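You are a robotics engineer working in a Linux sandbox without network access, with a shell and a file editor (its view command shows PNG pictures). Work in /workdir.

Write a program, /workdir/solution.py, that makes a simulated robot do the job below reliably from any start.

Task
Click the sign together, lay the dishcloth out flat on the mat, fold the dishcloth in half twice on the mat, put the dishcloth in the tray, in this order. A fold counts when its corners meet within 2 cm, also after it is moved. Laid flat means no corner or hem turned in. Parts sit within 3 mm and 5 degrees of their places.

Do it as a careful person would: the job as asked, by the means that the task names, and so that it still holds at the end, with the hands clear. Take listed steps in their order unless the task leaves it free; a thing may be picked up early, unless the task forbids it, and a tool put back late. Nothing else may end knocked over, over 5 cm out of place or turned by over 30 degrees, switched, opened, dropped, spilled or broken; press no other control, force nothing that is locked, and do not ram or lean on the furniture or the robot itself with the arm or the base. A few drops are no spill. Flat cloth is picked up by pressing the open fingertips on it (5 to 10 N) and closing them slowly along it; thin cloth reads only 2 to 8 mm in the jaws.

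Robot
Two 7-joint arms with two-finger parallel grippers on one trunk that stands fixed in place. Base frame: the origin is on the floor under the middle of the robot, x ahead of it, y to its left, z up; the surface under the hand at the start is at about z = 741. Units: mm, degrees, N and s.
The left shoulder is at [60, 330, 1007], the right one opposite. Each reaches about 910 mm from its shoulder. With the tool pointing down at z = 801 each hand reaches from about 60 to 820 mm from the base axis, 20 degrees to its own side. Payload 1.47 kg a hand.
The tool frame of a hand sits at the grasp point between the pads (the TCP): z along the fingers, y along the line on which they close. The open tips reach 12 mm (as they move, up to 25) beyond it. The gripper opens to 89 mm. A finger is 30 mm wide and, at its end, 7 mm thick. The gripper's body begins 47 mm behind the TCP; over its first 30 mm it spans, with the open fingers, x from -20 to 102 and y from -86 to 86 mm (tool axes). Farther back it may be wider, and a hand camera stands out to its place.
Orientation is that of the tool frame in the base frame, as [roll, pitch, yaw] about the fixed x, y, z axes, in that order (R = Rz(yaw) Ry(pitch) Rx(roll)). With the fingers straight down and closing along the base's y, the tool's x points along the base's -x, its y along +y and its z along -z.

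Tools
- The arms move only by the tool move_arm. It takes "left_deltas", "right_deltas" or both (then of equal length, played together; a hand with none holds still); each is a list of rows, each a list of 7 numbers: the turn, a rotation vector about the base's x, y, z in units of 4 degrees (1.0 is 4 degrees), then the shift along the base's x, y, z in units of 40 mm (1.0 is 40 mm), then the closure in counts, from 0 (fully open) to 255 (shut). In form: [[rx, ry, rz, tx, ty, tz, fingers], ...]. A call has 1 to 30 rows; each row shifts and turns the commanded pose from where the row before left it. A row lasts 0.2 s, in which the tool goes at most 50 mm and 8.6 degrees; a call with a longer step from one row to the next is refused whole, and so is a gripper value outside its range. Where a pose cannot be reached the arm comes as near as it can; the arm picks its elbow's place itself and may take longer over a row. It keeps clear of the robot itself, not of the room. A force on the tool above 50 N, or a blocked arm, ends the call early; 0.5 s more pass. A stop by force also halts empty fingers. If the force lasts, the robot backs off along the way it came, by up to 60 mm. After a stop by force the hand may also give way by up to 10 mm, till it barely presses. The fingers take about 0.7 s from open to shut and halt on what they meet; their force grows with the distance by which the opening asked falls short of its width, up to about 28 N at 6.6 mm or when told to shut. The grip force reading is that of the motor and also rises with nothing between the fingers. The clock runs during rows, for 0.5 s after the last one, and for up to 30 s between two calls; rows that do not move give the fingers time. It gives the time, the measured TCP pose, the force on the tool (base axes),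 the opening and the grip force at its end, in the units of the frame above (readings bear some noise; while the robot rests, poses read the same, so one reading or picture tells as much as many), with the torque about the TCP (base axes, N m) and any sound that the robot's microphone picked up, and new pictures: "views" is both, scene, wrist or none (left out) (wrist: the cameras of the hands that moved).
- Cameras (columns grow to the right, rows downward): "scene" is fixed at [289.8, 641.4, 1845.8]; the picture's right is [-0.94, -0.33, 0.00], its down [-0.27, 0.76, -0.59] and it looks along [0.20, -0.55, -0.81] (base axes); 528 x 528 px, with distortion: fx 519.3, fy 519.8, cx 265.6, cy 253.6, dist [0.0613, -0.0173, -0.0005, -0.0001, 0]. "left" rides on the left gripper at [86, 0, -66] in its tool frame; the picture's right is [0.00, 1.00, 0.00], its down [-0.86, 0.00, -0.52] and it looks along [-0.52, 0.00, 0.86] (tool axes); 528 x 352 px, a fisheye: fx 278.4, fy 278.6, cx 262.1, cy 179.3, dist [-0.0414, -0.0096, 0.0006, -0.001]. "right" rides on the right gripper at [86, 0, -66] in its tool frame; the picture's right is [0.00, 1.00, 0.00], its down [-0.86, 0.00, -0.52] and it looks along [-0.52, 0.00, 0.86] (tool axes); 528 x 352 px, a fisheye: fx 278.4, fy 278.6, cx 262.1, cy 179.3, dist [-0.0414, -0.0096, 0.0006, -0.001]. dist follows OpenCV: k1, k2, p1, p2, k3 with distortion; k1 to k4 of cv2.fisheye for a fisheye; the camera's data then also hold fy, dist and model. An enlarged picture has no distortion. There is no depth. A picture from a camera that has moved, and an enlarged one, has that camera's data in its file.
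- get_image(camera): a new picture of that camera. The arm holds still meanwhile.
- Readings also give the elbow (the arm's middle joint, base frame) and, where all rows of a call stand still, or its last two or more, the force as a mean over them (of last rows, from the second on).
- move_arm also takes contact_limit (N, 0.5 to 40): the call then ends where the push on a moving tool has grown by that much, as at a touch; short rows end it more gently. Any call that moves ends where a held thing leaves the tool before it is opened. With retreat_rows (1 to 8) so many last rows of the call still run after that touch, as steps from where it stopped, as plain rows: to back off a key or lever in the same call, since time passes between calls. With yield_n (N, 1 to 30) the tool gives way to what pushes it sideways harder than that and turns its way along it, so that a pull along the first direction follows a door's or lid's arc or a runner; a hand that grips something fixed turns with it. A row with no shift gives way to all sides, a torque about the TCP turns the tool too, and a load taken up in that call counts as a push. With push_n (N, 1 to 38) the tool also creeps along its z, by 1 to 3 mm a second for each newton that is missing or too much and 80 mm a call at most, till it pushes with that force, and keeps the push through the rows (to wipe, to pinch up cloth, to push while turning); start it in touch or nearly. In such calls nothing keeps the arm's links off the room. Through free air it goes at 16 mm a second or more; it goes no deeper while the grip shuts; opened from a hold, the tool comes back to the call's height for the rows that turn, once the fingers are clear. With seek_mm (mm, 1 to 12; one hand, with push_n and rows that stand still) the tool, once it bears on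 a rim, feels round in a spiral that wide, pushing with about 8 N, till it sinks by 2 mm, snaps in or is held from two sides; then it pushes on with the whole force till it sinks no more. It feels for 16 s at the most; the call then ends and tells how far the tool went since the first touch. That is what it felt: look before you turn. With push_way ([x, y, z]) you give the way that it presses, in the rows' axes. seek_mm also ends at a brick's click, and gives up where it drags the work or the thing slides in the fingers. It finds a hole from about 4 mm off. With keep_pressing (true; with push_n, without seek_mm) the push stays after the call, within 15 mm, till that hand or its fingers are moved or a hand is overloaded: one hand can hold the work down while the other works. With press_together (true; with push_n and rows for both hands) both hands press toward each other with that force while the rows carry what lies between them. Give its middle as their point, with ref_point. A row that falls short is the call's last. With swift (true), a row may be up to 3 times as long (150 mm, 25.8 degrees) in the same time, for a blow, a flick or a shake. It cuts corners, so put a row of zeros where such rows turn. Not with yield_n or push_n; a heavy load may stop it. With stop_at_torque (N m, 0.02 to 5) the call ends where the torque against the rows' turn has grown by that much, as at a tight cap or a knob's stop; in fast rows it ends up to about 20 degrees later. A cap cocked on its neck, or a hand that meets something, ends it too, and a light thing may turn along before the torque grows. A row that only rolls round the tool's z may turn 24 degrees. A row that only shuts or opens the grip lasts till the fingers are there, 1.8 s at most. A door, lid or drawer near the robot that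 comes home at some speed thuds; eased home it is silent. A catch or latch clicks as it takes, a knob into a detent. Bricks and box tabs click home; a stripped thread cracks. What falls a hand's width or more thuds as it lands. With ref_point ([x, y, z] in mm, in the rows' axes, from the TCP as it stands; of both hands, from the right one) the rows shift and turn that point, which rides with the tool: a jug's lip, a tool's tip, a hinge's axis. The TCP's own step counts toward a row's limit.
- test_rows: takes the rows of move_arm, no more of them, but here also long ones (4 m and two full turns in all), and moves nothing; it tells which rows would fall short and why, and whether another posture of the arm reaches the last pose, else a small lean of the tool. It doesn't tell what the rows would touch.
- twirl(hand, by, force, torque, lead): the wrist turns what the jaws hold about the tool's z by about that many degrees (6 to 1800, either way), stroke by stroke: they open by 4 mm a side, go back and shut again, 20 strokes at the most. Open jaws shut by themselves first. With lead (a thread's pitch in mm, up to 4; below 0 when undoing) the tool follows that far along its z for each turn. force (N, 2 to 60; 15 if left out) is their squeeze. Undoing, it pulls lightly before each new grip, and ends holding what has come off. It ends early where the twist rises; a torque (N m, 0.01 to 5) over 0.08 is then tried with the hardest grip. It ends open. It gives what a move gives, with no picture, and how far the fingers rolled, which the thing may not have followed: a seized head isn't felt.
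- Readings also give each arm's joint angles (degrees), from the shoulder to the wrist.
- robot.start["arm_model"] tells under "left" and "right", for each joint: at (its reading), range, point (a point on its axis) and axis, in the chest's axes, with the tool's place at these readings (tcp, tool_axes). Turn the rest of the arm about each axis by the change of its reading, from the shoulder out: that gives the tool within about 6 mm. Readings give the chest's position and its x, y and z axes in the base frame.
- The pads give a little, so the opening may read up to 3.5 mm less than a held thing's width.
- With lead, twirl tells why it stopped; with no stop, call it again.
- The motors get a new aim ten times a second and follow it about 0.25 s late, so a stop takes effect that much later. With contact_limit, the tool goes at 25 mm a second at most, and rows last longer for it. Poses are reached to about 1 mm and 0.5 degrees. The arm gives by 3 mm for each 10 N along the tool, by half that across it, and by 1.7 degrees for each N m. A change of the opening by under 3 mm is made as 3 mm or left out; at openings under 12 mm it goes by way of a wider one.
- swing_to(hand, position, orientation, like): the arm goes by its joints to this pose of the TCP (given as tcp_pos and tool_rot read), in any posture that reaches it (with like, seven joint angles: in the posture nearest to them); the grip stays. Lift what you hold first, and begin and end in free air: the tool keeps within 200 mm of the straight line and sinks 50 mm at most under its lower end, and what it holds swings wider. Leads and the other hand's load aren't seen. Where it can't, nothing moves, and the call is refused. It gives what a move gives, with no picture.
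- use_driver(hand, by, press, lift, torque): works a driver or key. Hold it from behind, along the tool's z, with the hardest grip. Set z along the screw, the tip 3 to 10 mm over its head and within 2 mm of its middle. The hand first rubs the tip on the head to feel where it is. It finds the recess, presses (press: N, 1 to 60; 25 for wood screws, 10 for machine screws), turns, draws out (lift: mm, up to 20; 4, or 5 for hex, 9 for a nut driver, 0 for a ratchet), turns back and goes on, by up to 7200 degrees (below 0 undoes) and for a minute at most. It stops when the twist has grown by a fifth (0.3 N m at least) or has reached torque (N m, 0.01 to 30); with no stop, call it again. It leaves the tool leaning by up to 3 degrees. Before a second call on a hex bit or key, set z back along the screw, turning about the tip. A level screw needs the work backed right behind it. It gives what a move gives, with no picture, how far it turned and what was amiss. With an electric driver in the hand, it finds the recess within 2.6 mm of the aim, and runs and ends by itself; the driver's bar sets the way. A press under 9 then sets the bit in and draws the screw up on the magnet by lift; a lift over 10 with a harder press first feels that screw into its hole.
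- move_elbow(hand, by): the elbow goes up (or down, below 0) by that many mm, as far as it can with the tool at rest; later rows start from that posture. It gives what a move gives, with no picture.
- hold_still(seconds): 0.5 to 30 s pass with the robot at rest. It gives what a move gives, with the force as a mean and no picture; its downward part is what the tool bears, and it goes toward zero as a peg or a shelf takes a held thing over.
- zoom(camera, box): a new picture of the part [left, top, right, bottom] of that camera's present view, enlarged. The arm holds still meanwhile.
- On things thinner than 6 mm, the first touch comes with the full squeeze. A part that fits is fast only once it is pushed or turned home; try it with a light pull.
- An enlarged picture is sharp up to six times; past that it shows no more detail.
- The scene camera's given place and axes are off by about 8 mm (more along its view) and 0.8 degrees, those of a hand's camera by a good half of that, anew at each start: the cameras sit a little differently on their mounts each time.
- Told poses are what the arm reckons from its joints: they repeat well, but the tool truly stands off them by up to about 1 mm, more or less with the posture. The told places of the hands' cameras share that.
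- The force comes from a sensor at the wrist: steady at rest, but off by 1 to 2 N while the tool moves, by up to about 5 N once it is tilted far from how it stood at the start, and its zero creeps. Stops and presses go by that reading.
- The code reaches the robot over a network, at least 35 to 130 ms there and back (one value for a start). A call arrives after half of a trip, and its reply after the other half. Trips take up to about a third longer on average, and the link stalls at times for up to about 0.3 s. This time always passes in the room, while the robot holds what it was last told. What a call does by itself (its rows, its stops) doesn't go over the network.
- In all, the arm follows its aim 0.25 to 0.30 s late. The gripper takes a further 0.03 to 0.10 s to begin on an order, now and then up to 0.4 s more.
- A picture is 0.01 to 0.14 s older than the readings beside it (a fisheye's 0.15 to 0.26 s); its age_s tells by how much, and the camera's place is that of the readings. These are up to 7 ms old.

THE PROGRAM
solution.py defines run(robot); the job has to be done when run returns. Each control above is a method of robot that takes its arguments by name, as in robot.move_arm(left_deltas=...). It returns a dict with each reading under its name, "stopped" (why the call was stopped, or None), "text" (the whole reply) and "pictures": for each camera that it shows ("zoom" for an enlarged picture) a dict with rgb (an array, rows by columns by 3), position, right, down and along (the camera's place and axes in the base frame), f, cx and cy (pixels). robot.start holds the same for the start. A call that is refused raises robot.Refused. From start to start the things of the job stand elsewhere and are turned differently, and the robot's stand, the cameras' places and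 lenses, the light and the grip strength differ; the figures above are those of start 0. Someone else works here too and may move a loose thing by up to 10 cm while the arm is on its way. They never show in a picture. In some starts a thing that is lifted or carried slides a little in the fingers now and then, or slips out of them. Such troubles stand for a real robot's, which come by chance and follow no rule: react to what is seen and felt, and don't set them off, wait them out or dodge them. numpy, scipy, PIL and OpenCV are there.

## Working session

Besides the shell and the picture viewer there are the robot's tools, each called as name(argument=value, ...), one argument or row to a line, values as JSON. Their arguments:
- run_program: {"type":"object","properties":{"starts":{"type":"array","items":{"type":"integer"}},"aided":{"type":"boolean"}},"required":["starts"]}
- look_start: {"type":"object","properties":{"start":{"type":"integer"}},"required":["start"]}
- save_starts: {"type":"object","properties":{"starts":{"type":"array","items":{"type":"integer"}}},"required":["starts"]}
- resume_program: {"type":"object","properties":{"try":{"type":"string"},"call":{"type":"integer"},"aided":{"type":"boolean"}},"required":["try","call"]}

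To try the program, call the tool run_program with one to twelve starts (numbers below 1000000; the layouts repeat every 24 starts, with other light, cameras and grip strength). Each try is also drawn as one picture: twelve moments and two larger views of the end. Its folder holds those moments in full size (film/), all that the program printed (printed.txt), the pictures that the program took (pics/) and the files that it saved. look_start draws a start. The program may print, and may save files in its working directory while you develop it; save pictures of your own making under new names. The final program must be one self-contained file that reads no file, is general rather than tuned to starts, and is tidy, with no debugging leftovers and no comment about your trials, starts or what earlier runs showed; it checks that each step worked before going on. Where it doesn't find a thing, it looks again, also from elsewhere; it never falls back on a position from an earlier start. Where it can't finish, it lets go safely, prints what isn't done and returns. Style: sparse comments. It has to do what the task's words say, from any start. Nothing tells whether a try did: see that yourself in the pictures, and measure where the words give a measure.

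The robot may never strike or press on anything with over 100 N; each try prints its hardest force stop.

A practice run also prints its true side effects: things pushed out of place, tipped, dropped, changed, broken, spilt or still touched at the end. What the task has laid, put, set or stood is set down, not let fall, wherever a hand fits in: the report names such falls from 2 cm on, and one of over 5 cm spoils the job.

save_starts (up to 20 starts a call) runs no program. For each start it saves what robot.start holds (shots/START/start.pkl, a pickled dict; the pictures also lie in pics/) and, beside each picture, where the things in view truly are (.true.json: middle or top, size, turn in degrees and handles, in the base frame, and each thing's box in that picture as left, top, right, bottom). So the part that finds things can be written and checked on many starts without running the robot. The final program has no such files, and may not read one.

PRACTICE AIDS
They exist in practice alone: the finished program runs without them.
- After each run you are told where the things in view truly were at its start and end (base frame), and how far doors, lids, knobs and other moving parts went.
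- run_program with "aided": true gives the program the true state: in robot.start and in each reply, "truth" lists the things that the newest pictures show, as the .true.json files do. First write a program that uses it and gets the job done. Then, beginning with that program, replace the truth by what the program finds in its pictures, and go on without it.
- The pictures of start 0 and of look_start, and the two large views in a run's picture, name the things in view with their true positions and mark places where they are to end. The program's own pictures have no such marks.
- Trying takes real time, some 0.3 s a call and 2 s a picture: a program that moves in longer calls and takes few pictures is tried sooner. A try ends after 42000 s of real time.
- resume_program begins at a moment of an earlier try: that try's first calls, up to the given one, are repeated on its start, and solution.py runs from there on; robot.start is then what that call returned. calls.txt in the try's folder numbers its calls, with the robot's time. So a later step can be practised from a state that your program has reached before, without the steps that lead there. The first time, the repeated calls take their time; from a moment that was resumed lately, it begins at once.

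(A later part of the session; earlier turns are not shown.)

View /workdir/tmp/a.png

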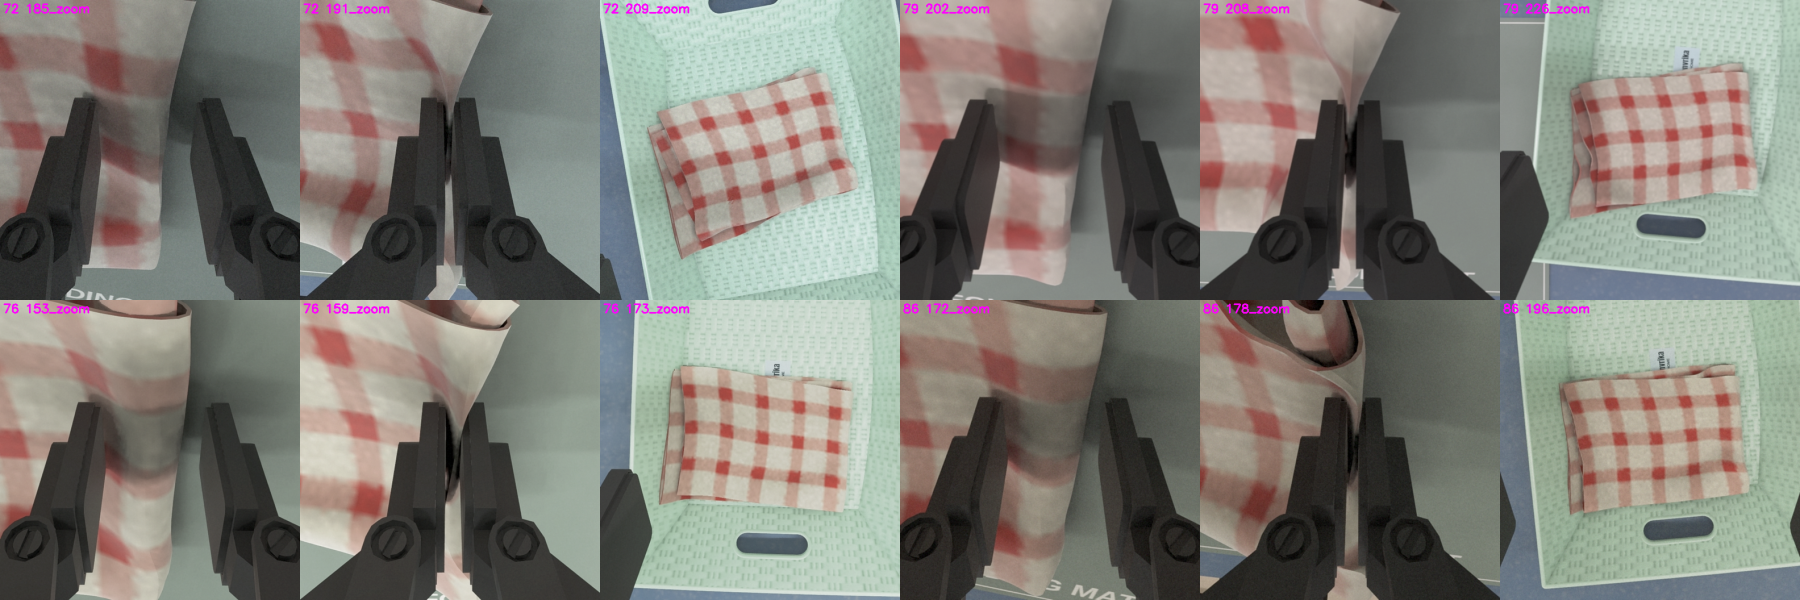

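```bash
cd /workdir && cat src/i_fold.py && cat src/dbg.py && cat dev/e69.py && cat dev/cfgs.txt
```

```text
# ---------------------------------------------------------------- folding

DOWN = [0, 0, -1]
END_BITE = 44


def ease(n):
    return (1 - cos(180 * ramp(n))) / 2


def strip_place(rig):
    """Place and direction for the first fold: in easy reach, pointing at the tray, and so far from it that a hand gets at its end."""
    first = rig.mat[0] + X * np.clip(CFG['px'] - rig.mat[0][0], -30, 30)
    yaw = np.clip(bearing(first - X * 22 - tray_goal(rig.tray, first)), 90 - CFG['al'], 90 + CFG['al'])
    places = first + np.outer(range(0, 91, 5), Y)
    shapes = rig.right.shape(places - heading(yaw) * 188 + Z * tip(52), np.tile(tool(yaw - 90), (len(places), 1, 1)), 52)
    return places[np.minimum(rig.clearance(shapes, floor=False), 12).argmax()], yaw


def tray_goal(tray, p):
    """The point on the tray's long axis, near its middle, that is best reached from p."""
    return tray.centre + tray.R[:, 0] * np.clip((p - tray.centre) @ tray.R[:, 0], -CFG['gx'], CFG['gx'])


def fold_track(p, R, middle, goal, way, twist, hang=151):
    """Lifts the cloth till it hangs and lays it down, dragging the hem at first so that it trails."""
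    lay = polyline([(-hang - 30, hang), (-hang - 15, hang - 20), (60 - hang, hang - 50), (-3, 11), (-2, 10)], 16)
    top = goal - way * (hang + 30)
    centres = ([(middle + Z * hang * t, 0) for t in (0, *ramp(12))]
               + [(middle + (top - middle) * t + Z * hang, t) for t in (*ease(14), 1, 1, 1)]
               + [(goal + way * d + Z * z, 1) for d, z in (*lay, (0, 7))])
    return [(centre + turn(Z, twist * t) @ (p - middle), turn(Z, twist * t) @ R) for centre, t in centres]


def bear_on(hands, push):
    """Presses the open fingertips down and rolls each tool till both its fingers bear alike."""
    idle = [(hand.force, hand.torque) for hand in hands]
    tools = [hand.aim_R for hand in hands]
    for rows in (8, 5, 5, 5, 5):
        together(hands, [[(None, R, None)] * rows for R in tools], push_n=push, push_way=DOWN)
        axes, levers = [np.cross(R[:, 1], Z) for R in tools], []
        for hand, (force, torque), axis in zip(hands, idle, axes):
            load = hand.force - force
            levers.append((1000 * (hand.torque - torque) @ axis - tip(hand.opening) * load @ hand.R[:, 1]) / max(load[2], 3))
        dbg2('level', np.round(levers))  #dbg
        if np.abs(levers).max() < 4:
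            break
        tools = [turn(axis, np.clip(lever, -35, 35) * push / 260) @ R for axis, lever, R in zip(axes, levers, tools)]


def pinch(hands, opening):
    together(hands, [[(None, None, None)] * 3] * len(hands))
    bear_on(hands, 8)
    closing = [(None, None, opening * (1 - t)) for t in ramp(10)] + [(None, None, 0)] * 2
    together(hands, [closing] * len(hands), push_n=8, push_way=DOWN)
    dbg2('pinch', [float(hand.width) for hand in hands])  #dbg
    if min(hand.width for hand in hands) < 1.2:
        together(hands, [[(hand.aim_p + Z * 6, None, w) for w in (20, 40, 50, 50)] for hand in hands])
        rise(hands)
        raise Failed("the cloth was not pinched")


def fold_lengthwise(rig, cloth, place, yaw):
    """Pinches both ends of the middle line, lifts the cloth till it hangs double and lays it down toward the robot."""
    ends = (cloth.corners[1] + cloth.corners[2]) / 2, (cloth.corners[0] + cloth.corners[3]) / 2
    middle, along = (ends[0] + ends[1]) / 2, unit(ends[0] - ends[1])
    way, choices = heading(yaw + 90), []
    for hand, end in zip(rig.hands, ends):
        p = end - along * hand.sign * 22 + Z * tip(50)
        tracks = [fold_track(p, tool(bearing(along) + spin), middle, place + way * 70, way, yaw - bearing(along)) for spin in (0, 180)]
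        choices.append(stances(hand, tracks, 50, marks=12))
    pair = best_pair(*choices)
    hands = approach(pair, 50)
    pinch(hands, 50)
    together(hands, [[(p, R, None) for p, R in stance.track[1:]] for stance in pair])
    dbg2('held', [float(h.width) for h in hands])  #dbg
    together(hands, [[(hand.aim_p + way * w / 2, None, w) for w in (10, 20, 30, 40, 50, 50)] for hand in hands])
    rise(hands)


def scoop(stance, outward, bite, thickness):
    """Takes all layers at an edge: one finger holds them down while the other, bearing on the mat, sweeps them up."""
    hand, opening, R, axis = stance.hand, bite + 8, stance.track[0][1], np.cross(outward, Z)
    roll, push = np.degrees(thickness / (opening + 7)), 11
    approach([stance], opening)
    hand.play(hand.line(R=turn(axis, -roll) @ R) + [(None, None, None)] * 3)
    if CFG['snap'] and thickness>3: hand.eye.zoom(hand.p+hand.R[:,2]*25,90)  #dbg
    force, torque = hand.force, hand.torque
    for _ in range(5):
        together([hand], [[(None, turn(axis, -roll) @ R, None)] * 6], push_n=push)
        load = hand.force - force
        miss = 0.08 * (opening + 7) - (1000 * (hand.torque - torque) @ axis - tip(opening) * load @ outward) / max(load[2], 3)
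        dbg2('miss %.1f roll %.2f' % (miss, roll), hand.p, load)  #dbg
        if abs(miss) < 4:
            break
        roll += np.clip(miss, -20, 20) * push / 220
    start = hand.aim_p
    sweep = [(start - outward * opening / 2 * t, turn(axis, -roll - 2.2 * t) @ R, opening * (1 - t)) for t in ramp(10)]
    if CFG['film'] and thickness>3:  #dbg
        snap=lambda: hand.eye.zoom(hand.p+hand.R[:,2]*15,75); snap()  #dbg
        for part in (sweep[:3],sweep[3:6]): together([hand],[part+[(None,None,None)]],push_n=push); snap()  #dbg
        sweep=[sweep[8][:2]+(0,),sweep[9]]  #dbg
    together([hand], [sweep + [(None, None, 0)] * 6], push_n=push)
    if CFG['film'] and thickness>3: snap()  #dbg
    low = hand.aim_p
    w = float(hand.width)  #dbg
    together([hand], [hand.line(low + Z * 30 - outward * 3, R, step=8) + [(None, None, None)] * 2])
    dbg('scoop', w, float(hand.width))  #dbg
    if CFG['snap'] and thickness>3: hand.eye.zoom(hand.p+hand.R[:,2]*25,90)  #dbg
    if hand.width < 0.78 * thickness:
        together([hand], [hand.line(low + Z * 10, step=8) + [(low + Z * 10 + outward * w / 2, None, w) for w in range(14, 85, 14)]])
        rise([hand])
        raise Failed("not all layers of the cloth were taken")


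def flip_track(p, R, along, goal, pull):
    """Draws the scooped end back and carries it over; there one finger stays put while the end unrolls, then brushes over it."""
    lifted = p + along * (END_BITE / 2 + 7) + Z * 30
    begin = lifted - along * (pull + min(21, 3 * pull))
    end = goal - along * (END_BITE + CFG['d1']) + Z * (16 + tip(0))
    drag = [lifted + (begin - lifted) * t for t in ease(8)]
    arc = [begin + (end - begin) * s + Z * 120 * sin(180 * t) for s, t in zip(ease(28), ramp(28))]
    release = [end + along * w / 2 for w in (12, 20, 30, 40, 50, 60, 70, 70)]
    brush = [end + along * (35 + d) - Z * z for d, z in polyline([(0, 0), (10, 16 - CFG['zb']), (42, 16 - CFG['zb']), (54, 0)], 9)]
    return [(q, R) for q in (p, *drag, *arc, *release, *brush)]


def far_end(hand, place):
    """The strip's left end, which the camera of the lifting hand sees near the given place."""
    stub = Cloth(bare_chart(hand.rig, [hand.eye.wide()], place[1] - 110), (110, 141))
    dbg('far', hand.side, round(float(stub.match), 2), stub.yaw, fmt(stub.end(1) - place))  #dbg
    return stub.end(1) if stub.match > 0.6 and norm(stub.end(1) - place) < 30 else place


def fold_across(rig, strip):
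    """Scoops up the right end, draws the strip onto the mat and turns that end over onto the other; returns where the cloth then lies."""
    along, across, end = strip.R[:, 0], strip.R[:, 1], strip.end(1)
    p = strip.end(-1) + along * (END_BITE / 2 - 4) + Z * (tip(END_BITE + 8) + 2)
    pull = np.clip((end - rig.mat[0]) @ along - 205, 0, 70)
    end = end - along * pull
    tracks = [flip_track(p, tool(bearing(along) + spin), along, end, pull) for spin in (90, -90)]
    stance = easiest([stance for hand in rig.hands for stance in stances(hand, tracks, END_BITE + 8, marks=16)])
    hand = stance.hand
    scoop(stance, -along, END_BITE, 2.2)
    together([hand], [[(p, R, None) for p, R in stance.track[1:23]]])
    QUIETLY(laid, rig, 'top %.0f' % pull, np.cross(Z, along), along)  #dbg
    shift = along * ((far_end(hand, end) - end) @ along) + across * (0.14 * pull - CFG['sh'])
    openings = [None] * 14 + [12, 20, 30, 40, 50, 60] + [70] * 20
    rows = [(p + shift * min(1, i / 8), R, w) for i, ((p, R), w) in enumerate(zip(stance.track[23:], openings))]
    for phase in (rows[:14], rows[14:22], rows[22:]):
        together([hand], [phase])
        QUIETLY(laid, rig, {id(rows[0]): 'down', id(rows[14]): 'open'}.get(id(phase[0]), 'brushed'), np.cross(Z, along), along)  #dbg
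    rise([hand])
    return end + shift - along * 100


def pat(rig, quarter):
    """Smooths the upper hem, which the grip has left bent, by pressing on it and spreading the fingers."""
    p = quarter.corners[1] + quarter.R @ (-18, 57, tip(45) + 22)
    tracks = [[(p, tool(quarter.yaw + spin)), (p - Z * 18, tool(quarter.yaw + spin))] for spin in (0, 180)]
    hands = approach([easiest([stance for hand in rig.hands for stance in stances(hand, tracks, 75, marks=2)])], CFG['w0'])
    hands[0].move(p - Z * 12, step=3)
    together(hands, [[(None, None, None)] * 8], push_n=CFG['pn'], push_way=DOWN)
    laid(rig, 'pressed', -np.cross(quarter.R[:, 0], Z), quarter.R[:, 0])  #dbg
    together(hands, [[(None, None, w) for w in (*np.linspace(CFG['w0'], 75, 10), 75, 75)]], push_n=CFG['pn'], push_way=DOWN)
    laid(rig, 'spread', -np.cross(quarter.R[:, 0], Z), quarter.R[:, 0])  #dbg
    if CFG['hd']: together(hands, [hands[0].line(hands[0].aim_p + quarter.R[:, 0] * CFG['hd'], step=4)], push_n=CFG['pn'], push_way=DOWN)  #dbg
    rise(hands)
    if CFG['iron']: iron(rig, quarter)  #dbg


# ---------------------------------------------------------------- putting the cloth away

def see_tray(rig):
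    """Places the tray afresh and returns a chart of it."""
    rig.left.park()
    tray = rig.tray
    views = [view for d in (-70, 70) for view in look_down(rig.right, at(tray.centre, TABLE) + tray.R[:, 0] * d)]
    views = views or look_down(rig.right, at(tray.centre, TABLE) + (-60, 90, 0))
    if not views:
        raise Failed("no camera can be brought over the tray")
    find_tray(rig, Chart(views))
    return Chart(views, rig.tray.centre - (210, 130, 0), rig.tray.centre + (210, 130, 0))


def ways_over(tray, p, outward):
    """Tracks that draw the cloth by its spine over the tray's rim and lay it on the floor behind."""
    across = tray.R[:, 1]
    goal = tray_goal(tray, p)
    ahead, length = unit(at(goal - p, 0)), norm(at(goal - p, 0))
    rim = length - 137 / abs(ahead @ across)
    way = polyline([(0, 30), (max(5, rim - 130), 35), (max(10, rim - 50), CFG['H']), (rim + 110, CFG['H']), (length + CFG['dx'], 24)], CFG['v'])
    for spin, lean in itertools.product((90, -90), (36, 28, 20, 12)):
        R, axis, twist = tool(bearing(outward) + spin), np.cross(Z, ahead), wrap(bearing(ahead) - bearing(outward))
        track = []
        for i, (s, z) in enumerate(way):
            t = min(1, (i + 1) * CFG['v'] / 120)
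            now = turn(axis, lean * t) @ turn(Z, twist * t) @ R
            track.append((at(p, MAT) + ahead * s + Z * z - now[:, 2] * tip(0), now))
        parted = track[-1][0] + turn(axis, lean) @ -ahead * 14
        leaving = [(parted + ahead * 35 * t + Z * 60 * t * t, now) for t in ramp(8)]
        yield [(p, R), *track, *leaving], (45 - lean) / 3


def put_away(rig, quarter, bite):
    """Scoops up the spine, which lies toward the tray, and draws the cloth in."""
    hand, outward = rig.right, -quarter.R[:, 0]
    p = quarter.point((quarter.edge(0, -1, CFG['so'], 25), CFG['so'])) - outward * (bite / 2 - 4) + Z * (tip(bite + 8) + 2)
    tracks, drawbacks = zip(*ways_over(rig.tray, p - outward * (bite / 2 + 7) + Z * 30, outward))
    stance = easiest(stances(hand, [[(p, track[0][1]), *track] for track in tracks], 34, np.array(drawbacks), 24))
    dbg2('way', stance.cost.round(1), stance.track[-1][1][:, 2], 'heading %.0f' % bearing(stance.track[-9][0] - p))  #dbg
    scoop(stance, outward, bite, 3.4)
    rows = [(p, R, None) for p, R in stance.track[2:]]
    laid(rig, 's', np.cross(outward, Z), -outward)  #dbg
    together([hand], [rows[:-8]])
    QUIETLY(laid, rig, 'c', np.cross(outward, Z), -outward)  #dbg
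    up = hand.aim_R[:, 1] * np.sign(hand.aim_R[2, 1])
    together([hand], [[(hand.aim_p + up * (w - 6) / 2, None, w) for w in (14, 22, 34, 34)] + rows[-8:]])
    rise([hand])
    hand.move(at(rig.tray.centre, 960), tool(bearing(hand.aim_R[:, 0])))

# ======== development only
import pickle, time
np.set_printoptions(precision=2, suppress=True, linewidth=200)
LOG = []; CAP=1300; VERBOSE=False
_call = Rig.call
def _logged(self, control, **a):
    if len(LOG)>CAP: raise Hopeless("call cap")
    r = _call(self, control, **a); LOG.append(r); return r
Rig.call = _logged
def show(h, tag=''):
    r = h.rig.reading; s = h.side
    extra = ' / '.join(l for l in r['text'].split('\n') if l and not l.startswith(('left_', 'right_', 'chest', 'time', 'left joints', 'right joints')))
    print(tag, '#%d' % len(LOG), 't', r['time'], s[0], r[s + '_tcp_pos'], r[s + '_tool_rot'], 'F', r[s + '_ft_force'], 'T', r[s + '_wrist_torque'], 'w', r[s + '_gripper_width'], 'q', np.round(r[s + '_joint angles']).astype(int).tolist(), extra)
def truth(rig, name, say=True):
    for r in LOG[::-1] + [rig.robot.start]:
        t = [t for t in r.get('truth') or [] if t['name'] == name]
        if t:
            if say: print('  T', name, [(k.get('centre', k.get('top')), k.get('yaw'), k.get('tilt'), k.get('foot_top_z')) for k in t])
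            return t
def dzoom(h, P, size):
    p, R = h.p, h.R
    Q = np.array([[0, 1, 0], [-.8567, 0, -.5158], [-.5158, 0, .8567]]) @ (R.T @ (P - p) - [86, 0, -66])
    r = np.hypot(Q[0], Q[1]) + 1e-9; th = np.arctan2(r, Q[2]); d = th * (1 - .0414 * th ** 2)
    u = 278 * d * Q[:2] / r + [264, 176]; hw = min(174, size / 2 / norm(Q) * 278); u = np.clip(u, hw, [528 - hw, 352 - hw])
    return h.rig.call('zoom', camera=h.side, box=[int(u[0] - hw), int(u[1] - hw), int(u[0] + hw), int(u[1] + hw)])['pictures']['zoom']
def dlook(P, yaw, elev, dist):
    R = tool(yaw, 90 - elev + 31)
    return np.array(P) - R @ [-.5158, 0, .8567] * dist - R @ [86, 0, -66], R
def nextcfg():
    import fcntl; lock=open('/workdir/dev/lock','w'); fcntl.flock(lock,fcntl.LOCK_EX)
    L = open('/workdir/dev/cfgs.txt').read().strip().split('\n'); open('/workdir/dev/cfgs.txt', 'w').write('\n'.join(L[1:]) + '\n'); print('CFG', L[0]); return eval('dict(%s)' % L[0])
def true_part(t):
    cls={'sign foot':Foot,'sign post':Post,'card frame':Frame,'offer card':Card,'header clip':Clip}[t['name']]
    R=turn(Z,t['yaw'])
    if cls is Post and t['tilt']>45: R=R@turn(Y,90)
    if cls is Card: R=R@turn(X,-t['tilt'])
    q=cls(np.zeros(3),R); q.place(np.array(t['centre'],float)-R[:,2]*q.height/2,R)
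    if cls in (Foot,Frame) and q.p[2]<745: q.place(at(q.p,TABLE),R)
    return q
def true_scene(rig,T):
    M=np.array(T['mat'][0]['top']); F=at(M+[225,100,0],740)
    rig.parts=[Foot(F,turn(Z,-90))]+[true_part(t) for n in ('sign post','card frame','offer card','header clip') for t in T[n]]
    c=T['offer card'][0]; rig.fixtures['block']=[Box(at(np.array(c['centre'])-heading(c['yaw']+90)*1.5,TABLE+10),turn(Z,c['yaw']),(76,28,20))]
    t=T['show tray'][0]; rig.tray=Box(at(t['top'],772),turn(Z,t['yaw']+90),(412,280,64)); rig.fixtures['tray']=walls(rig.tray)
    t=T['leaflet'][0] if 'leaflet' in T else dict(centre=F+[185,30,0],yaw=-90)
    c=np.array(t['centre'],float); R=turn(Z,t['yaw'])
    rig.fixtures['leaflet']=[Box(at(c,873)+R@[0,s*46,0],R@turn(X,s*19),(420,10,282)) for s in (1,-1)]
    return M
_measure=measure; SHOTS=[]; KEEP=False; KEEP_HUNT=True; MUTE=None
def measure(rig,part,views,*a,**k):
    p0,R0=part.centre,part.R; before=part.pose; s=_measure(rig,part,views,*a,**k)
    if KEEP: pickle.dump(dict(name=part.name,before=before,after=part.pose,held=bool(part.holder),a=a,k=k,screens=[(b.centre,b.R,b.half*2) for b in screens(rig,part)],views=[({**v.picture,'rgb':cv2.imencode('.png',v.picture['rgb'])[1]},v.p,v.R,v.width,v.mount) for v in views]),open('m%03d.pkl'%len(SHOTS),'wb'))
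    if MUTE is not None: MUTE.append(s)
    else: (dbg if s<.62 or norm(part.centre-p0)>3.5 else dbg2)('  meas m%d'%len(SHOTS),part.name,'sup %.2f'%s,part.centre.round(1),'d',(part.centre-p0).round(1),turn_between(R0,part.R).round(1))
    for v in views:
        im=(255*(v.rgb/255)**.7).astype(np.uint8); pts=np.vstack([outline(v,placed(m.look()[0],*m.pose),screens(rig,m),2)[0] for m in rig.parts if m.stands_on(part)])
        for u in v.project(pts): cv2.circle(im,tuple((u*8).round().astype(int).tolist()),11,(0,255,0),-1,shift=3)
        cv2.putText(im,'%d %s %.2f'%(len(LOG),part.name,s),(5,30),0,1,(255,0,255),2); cv2.imwrite('m%03d.jpg'%len(SHOTS),im[...,::-1]); SHOTS.append(0)
    return s
def all_truth(rig):
    T={}
    for r in [rig.robot.start]+LOG:
        for t in r.get('truth') or []: T.setdefault(t['name'],{})[tuple(np.round(np.array(t.get('centre',t.get('top')))/30)) if 'post' in t['name'] else 0]=t
    return {k:list(v.values()) for k,v in T.items()}

def dbg2(*a): print('#%d'%len(LOG),*a,file=open('log.txt','a'))
def dbg(*a): dbg2(*a); QUIET or print('#%d'%len(LOG),*a)
QUIET=True
def _failed(self,*a):
    import traceback; dbg2('FAILED',*a,'<',' '.join(f.name for f in traceback.extract_stack()[-2:-7:-1])); Exception.__init__(self,*a)
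Failed.__init__=_failed
_rec=recognise
def recognise(rig,part,eye):
    global MUTE
    MUTE=[]; ok=_rec(rig,part,eye); (dbg2 if ok else dbg)(' rec m%d'%len(SHOTS),part.name,ok,np.round(MUTE,2),part.centre.round()); MUTE=None
    return ok
def corners_true(rig,fresh=False):
    if fresh: rig.call('get_image',camera='scene')
    t=truth(rig,'dishcloth',False)
    return np.array(t[0]['own_corners'])[ORDER or [0,1,2,3]] if t else np.zeros((4,3))
def spread(C): return max(norm(a-c) for a in C for c in C)
def fmt(a): return str(np.round(a).astype(int).tolist()).replace(' ','')
ORDER=[]
def report(rig,cloth,tag):
    C=corners_true(rig,True); M=rig.mat[0]; head='%s m%.2f a%.2f yaw %.0f'%(tag,cloth.match,cloth.area/cloth.size.prod(),cloth.yaw)
    if not C.any(): return dbg(head)
    dbg2(tag,fmt(C-M))
    if tag in ('open','cover'):
        C0=np.array(truth(rig,'dishcloth',False)[0]['own_corners']); ORDER[:]=[int(((C0-C0.mean(0))@d).argmax()) for d in ((-1,-1,0),(-1,1,0),(1,1,0),(1,-1,0))]
        err=max(min(norm(c[:2]-k[:2]) for k in cloth.corners) for c in C)
        return dbg(head,'at',fmt((cloth.p-M)[:2]),'warp %.0f err %.0f'%(cloth.warp,err),'w',fmt(cloth.widths))
    v=cloth.R[:,0]*np.sign(cloth.R[1,0]); u=np.cross(v,Z)*CFG['way']
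    if tag=='strip': return dbg(head,'B-T left,right',fmt((C[0]-C[1])@np.array([u,v]).T),fmt((C[3]-C[2])@np.array([u,v]).T))
    dbg(head,fmt((C[[0,2,3]]-C[1])@np.array([u,v,Z]).T),'SPREAD %.0f'%spread(C))
def hung(rig,tag,u):
    C=corners_true(rig,True); w=[float(h.width) for h in rig.hands if h.opening==0]
    if not C.any(): return dbg(tag,w)
    if spread(C)>200: return dbg(tag,fmt((C[0]-C[1])@np.array([u,-Z]).T),fmt((C[3]-C[2])@np.array([u,-Z]).T),w)
    u=u*np.sign((truth(rig,'dishcloth',False)[0]['centre']-C.mean(0))@u); dbg(tag,fmt((C[[0,2,3]]-C[1])@np.array([u,-Z]).T),'S%.0f'%spread(C),w)
def recall(robot):
    p=[t for t in robot.start['truth'] if t['name']=='dishcloth'][0]['centre']
    for n in range(24):
        for f in __import__('glob').glob('/workdir/shots/%d/pics/*.true.json'%n):
            j=__import__('json').load(open(f)); j=j if isinstance(j,list) else next(v for v in j.values() if isinstance(v,list))
            if any(t['name']=='dishcloth' and norm(np.subtract(t['centre'],p))<2.5 for t in j):
                rig=restore(robot,sorted(__import__('glob').glob('/workdir/states/%d.pkl'%(72+n)))[0]); fake_sign(rig); rig.layout=72+n; return rig
def keep(rig,name='state.pkl'):
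    pickle.dump(dict(tray=(rig.tray.centre,rig.tray.R,rig.tray.half*2),mat=rig.mat,low=rig.low,high=rig.high,fixtures={k:[(b.centre,b.R,b.half*2) for b in v] for k,v in rig.fixtures.items()},parts=[(q.name,q.pose) for q in rig.parts],mounts=[h.eye.mount for h in rig.hands]),open(name,'wb'))
def restore(robot,path):
    st=pickle.load(open(path,'rb')); rig=Rig(robot); rig.mat,rig.low,rig.high=st['mat'],st['low'],st['high']
    rig.fixtures={k:[Box(*b) for b in v] for k,v in st['fixtures'].items()}
    if len(rig.fixtures['tray'])==1: rig.tray=rig.fixtures['tray'][0]; rig.fixtures['tray']=walls(rig.tray)
    else: rig.tray=Box(*st['tray'])
    rig.parts=[{'foot':Foot,'post':Post,'frame':Frame,'card':Card,'clip':Clip}[n](*pose) for n,pose in st['parts']]
    for h,m in zip(rig.hands,st['mounts']): h.eye.mount,h.eye.calibrated=m,True
    return rig
def fake_sign(rig):
    f=rig.all(Foot)[0]; rig.fixtures['sign']=[Box(f.p+Z*85,f.R,(96,22,170))]
CFG=dict(film=0,snap=0,hd=0,iron=0,w0=45,pn=6,bite=25,sh=3.5,zb=7,d1=17,pull=0,way=-1,H=85,dx=62,gx=65,px=530,al=12,v=12,so=-3)
def peek(rig,tag,zoom=None):
    C=corners_true(rig,True); dbg(tag,fmt(C-rig.mat[0]),'spread %.0f'%spread(C) if spread(C)<100 else '')
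    return C
def shot(rig,tag):
    if not CFG['pics']: return
    peek(rig,tag); pic=LOG[-1]['pictures']['scene']; v=View(pic,Z,np.eye(3),0); u=v.project(at(rig.mat[0],800)); u=np.clip(u,110,418)
    rig.call('zoom',camera='scene',box=[int(k) for k in (*(u-110),*(u+110))])
def trace(rig,tag,way,second):
    if second or not CFG['trace']: return
    C=corners_true(rig,True); a,b=rig.left.p,rig.right.p; u=unit(at(a-b,0)); d=(C-(a+b)/2)@u
    dbg2(tag,'hem %.1f'%d.mean(),fmt(d)); CFG.setdefault('hems',[]).append(round(d.mean(),1))
def scene_box(rig,P,hw):
    pic=[r for r in LOG if 'scene' in (r.get('pictures') or {})][-1]['pictures']['scene']; u=np.clip(View(pic,Z,np.eye(3),0).project(P),hw,528-hw)
    return [int(k) for k in (*(u-hw),*(u+hw))]
def laid(rig,tag,u,v):
    C=corners_true(rig,True)
    if not C.any(): return dbg(tag)
    dbg(tag,fmt((C[[0,2,3]]-C[1])@np.array([u,v,Z]).T),'y%.0f'%(C[1]-rig.mat[0])[1])
def QUIETLY(f,*a):
    global QUIET
    q,QUIET=QUIET,True; f(*a); QUIET=q
def sign_report(rig):
    T=rig.call('get_image',camera='scene').get('truth') or []
    f=[t for t in T if t['name']=='sign foot']
    if f: dbg('SIGN',*[t['name'].split()[-1]+fmt(np.subtract(t['centre'],at(f[0]['centre'],0))) for t in T if t['name'] in ('sign post','card frame','offer card','header clip')])
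def iron(rig,q):
    p=q.point((q.edge(0,-1,CFG['so'],25)+CFG['iron'],CFG['so']))+Z*(tip(0)+25)
    st=easiest(stances(rig.right,[[(p,tool(q.yaw+s)),(p-Z*20,tool(q.yaw+s))] for s in (90,-90)],0,marks=2)); h=st.hand
    approach([st],0); h.move(p-Z*15,step=3); together([h],[[(None,None,None)]*12],push_n=15,push_way=DOWN); rise([h])
def run(robot):
    global QUIET; c=CFG; QUIET=True
    rig=recall(robot); keep(rig); rig.left_to_do=collections.defaultdict(int,{"putting the cloth in the tray":0})
    line=[l for l in open('/workdir/dev/cfgs.txt') if l.startswith(('%d '%rig.layout,'* '))][0].split(' ',1)[1].strip(); dbg2('CFG',line)
    c.update(eval('dict(%s)'%line))
    try: do_cloth(rig)
    except (Failed,Hopeless) as why: print('FAILED',why); peek(rig,'end')
72 snap=1,iron=7
76 snap=1,hd=15
77 snap=1,d1=10
79 snap=1,iron=7
80 snap=1,hd=15
85 snap=1,d1=10
86 snap=1,iron=7
87 snap=1,hd=15
94 snap=1,d1=10
95 snap=1,iron=7
75 snap=1,hd=15
82 snap=1,d1=10
```

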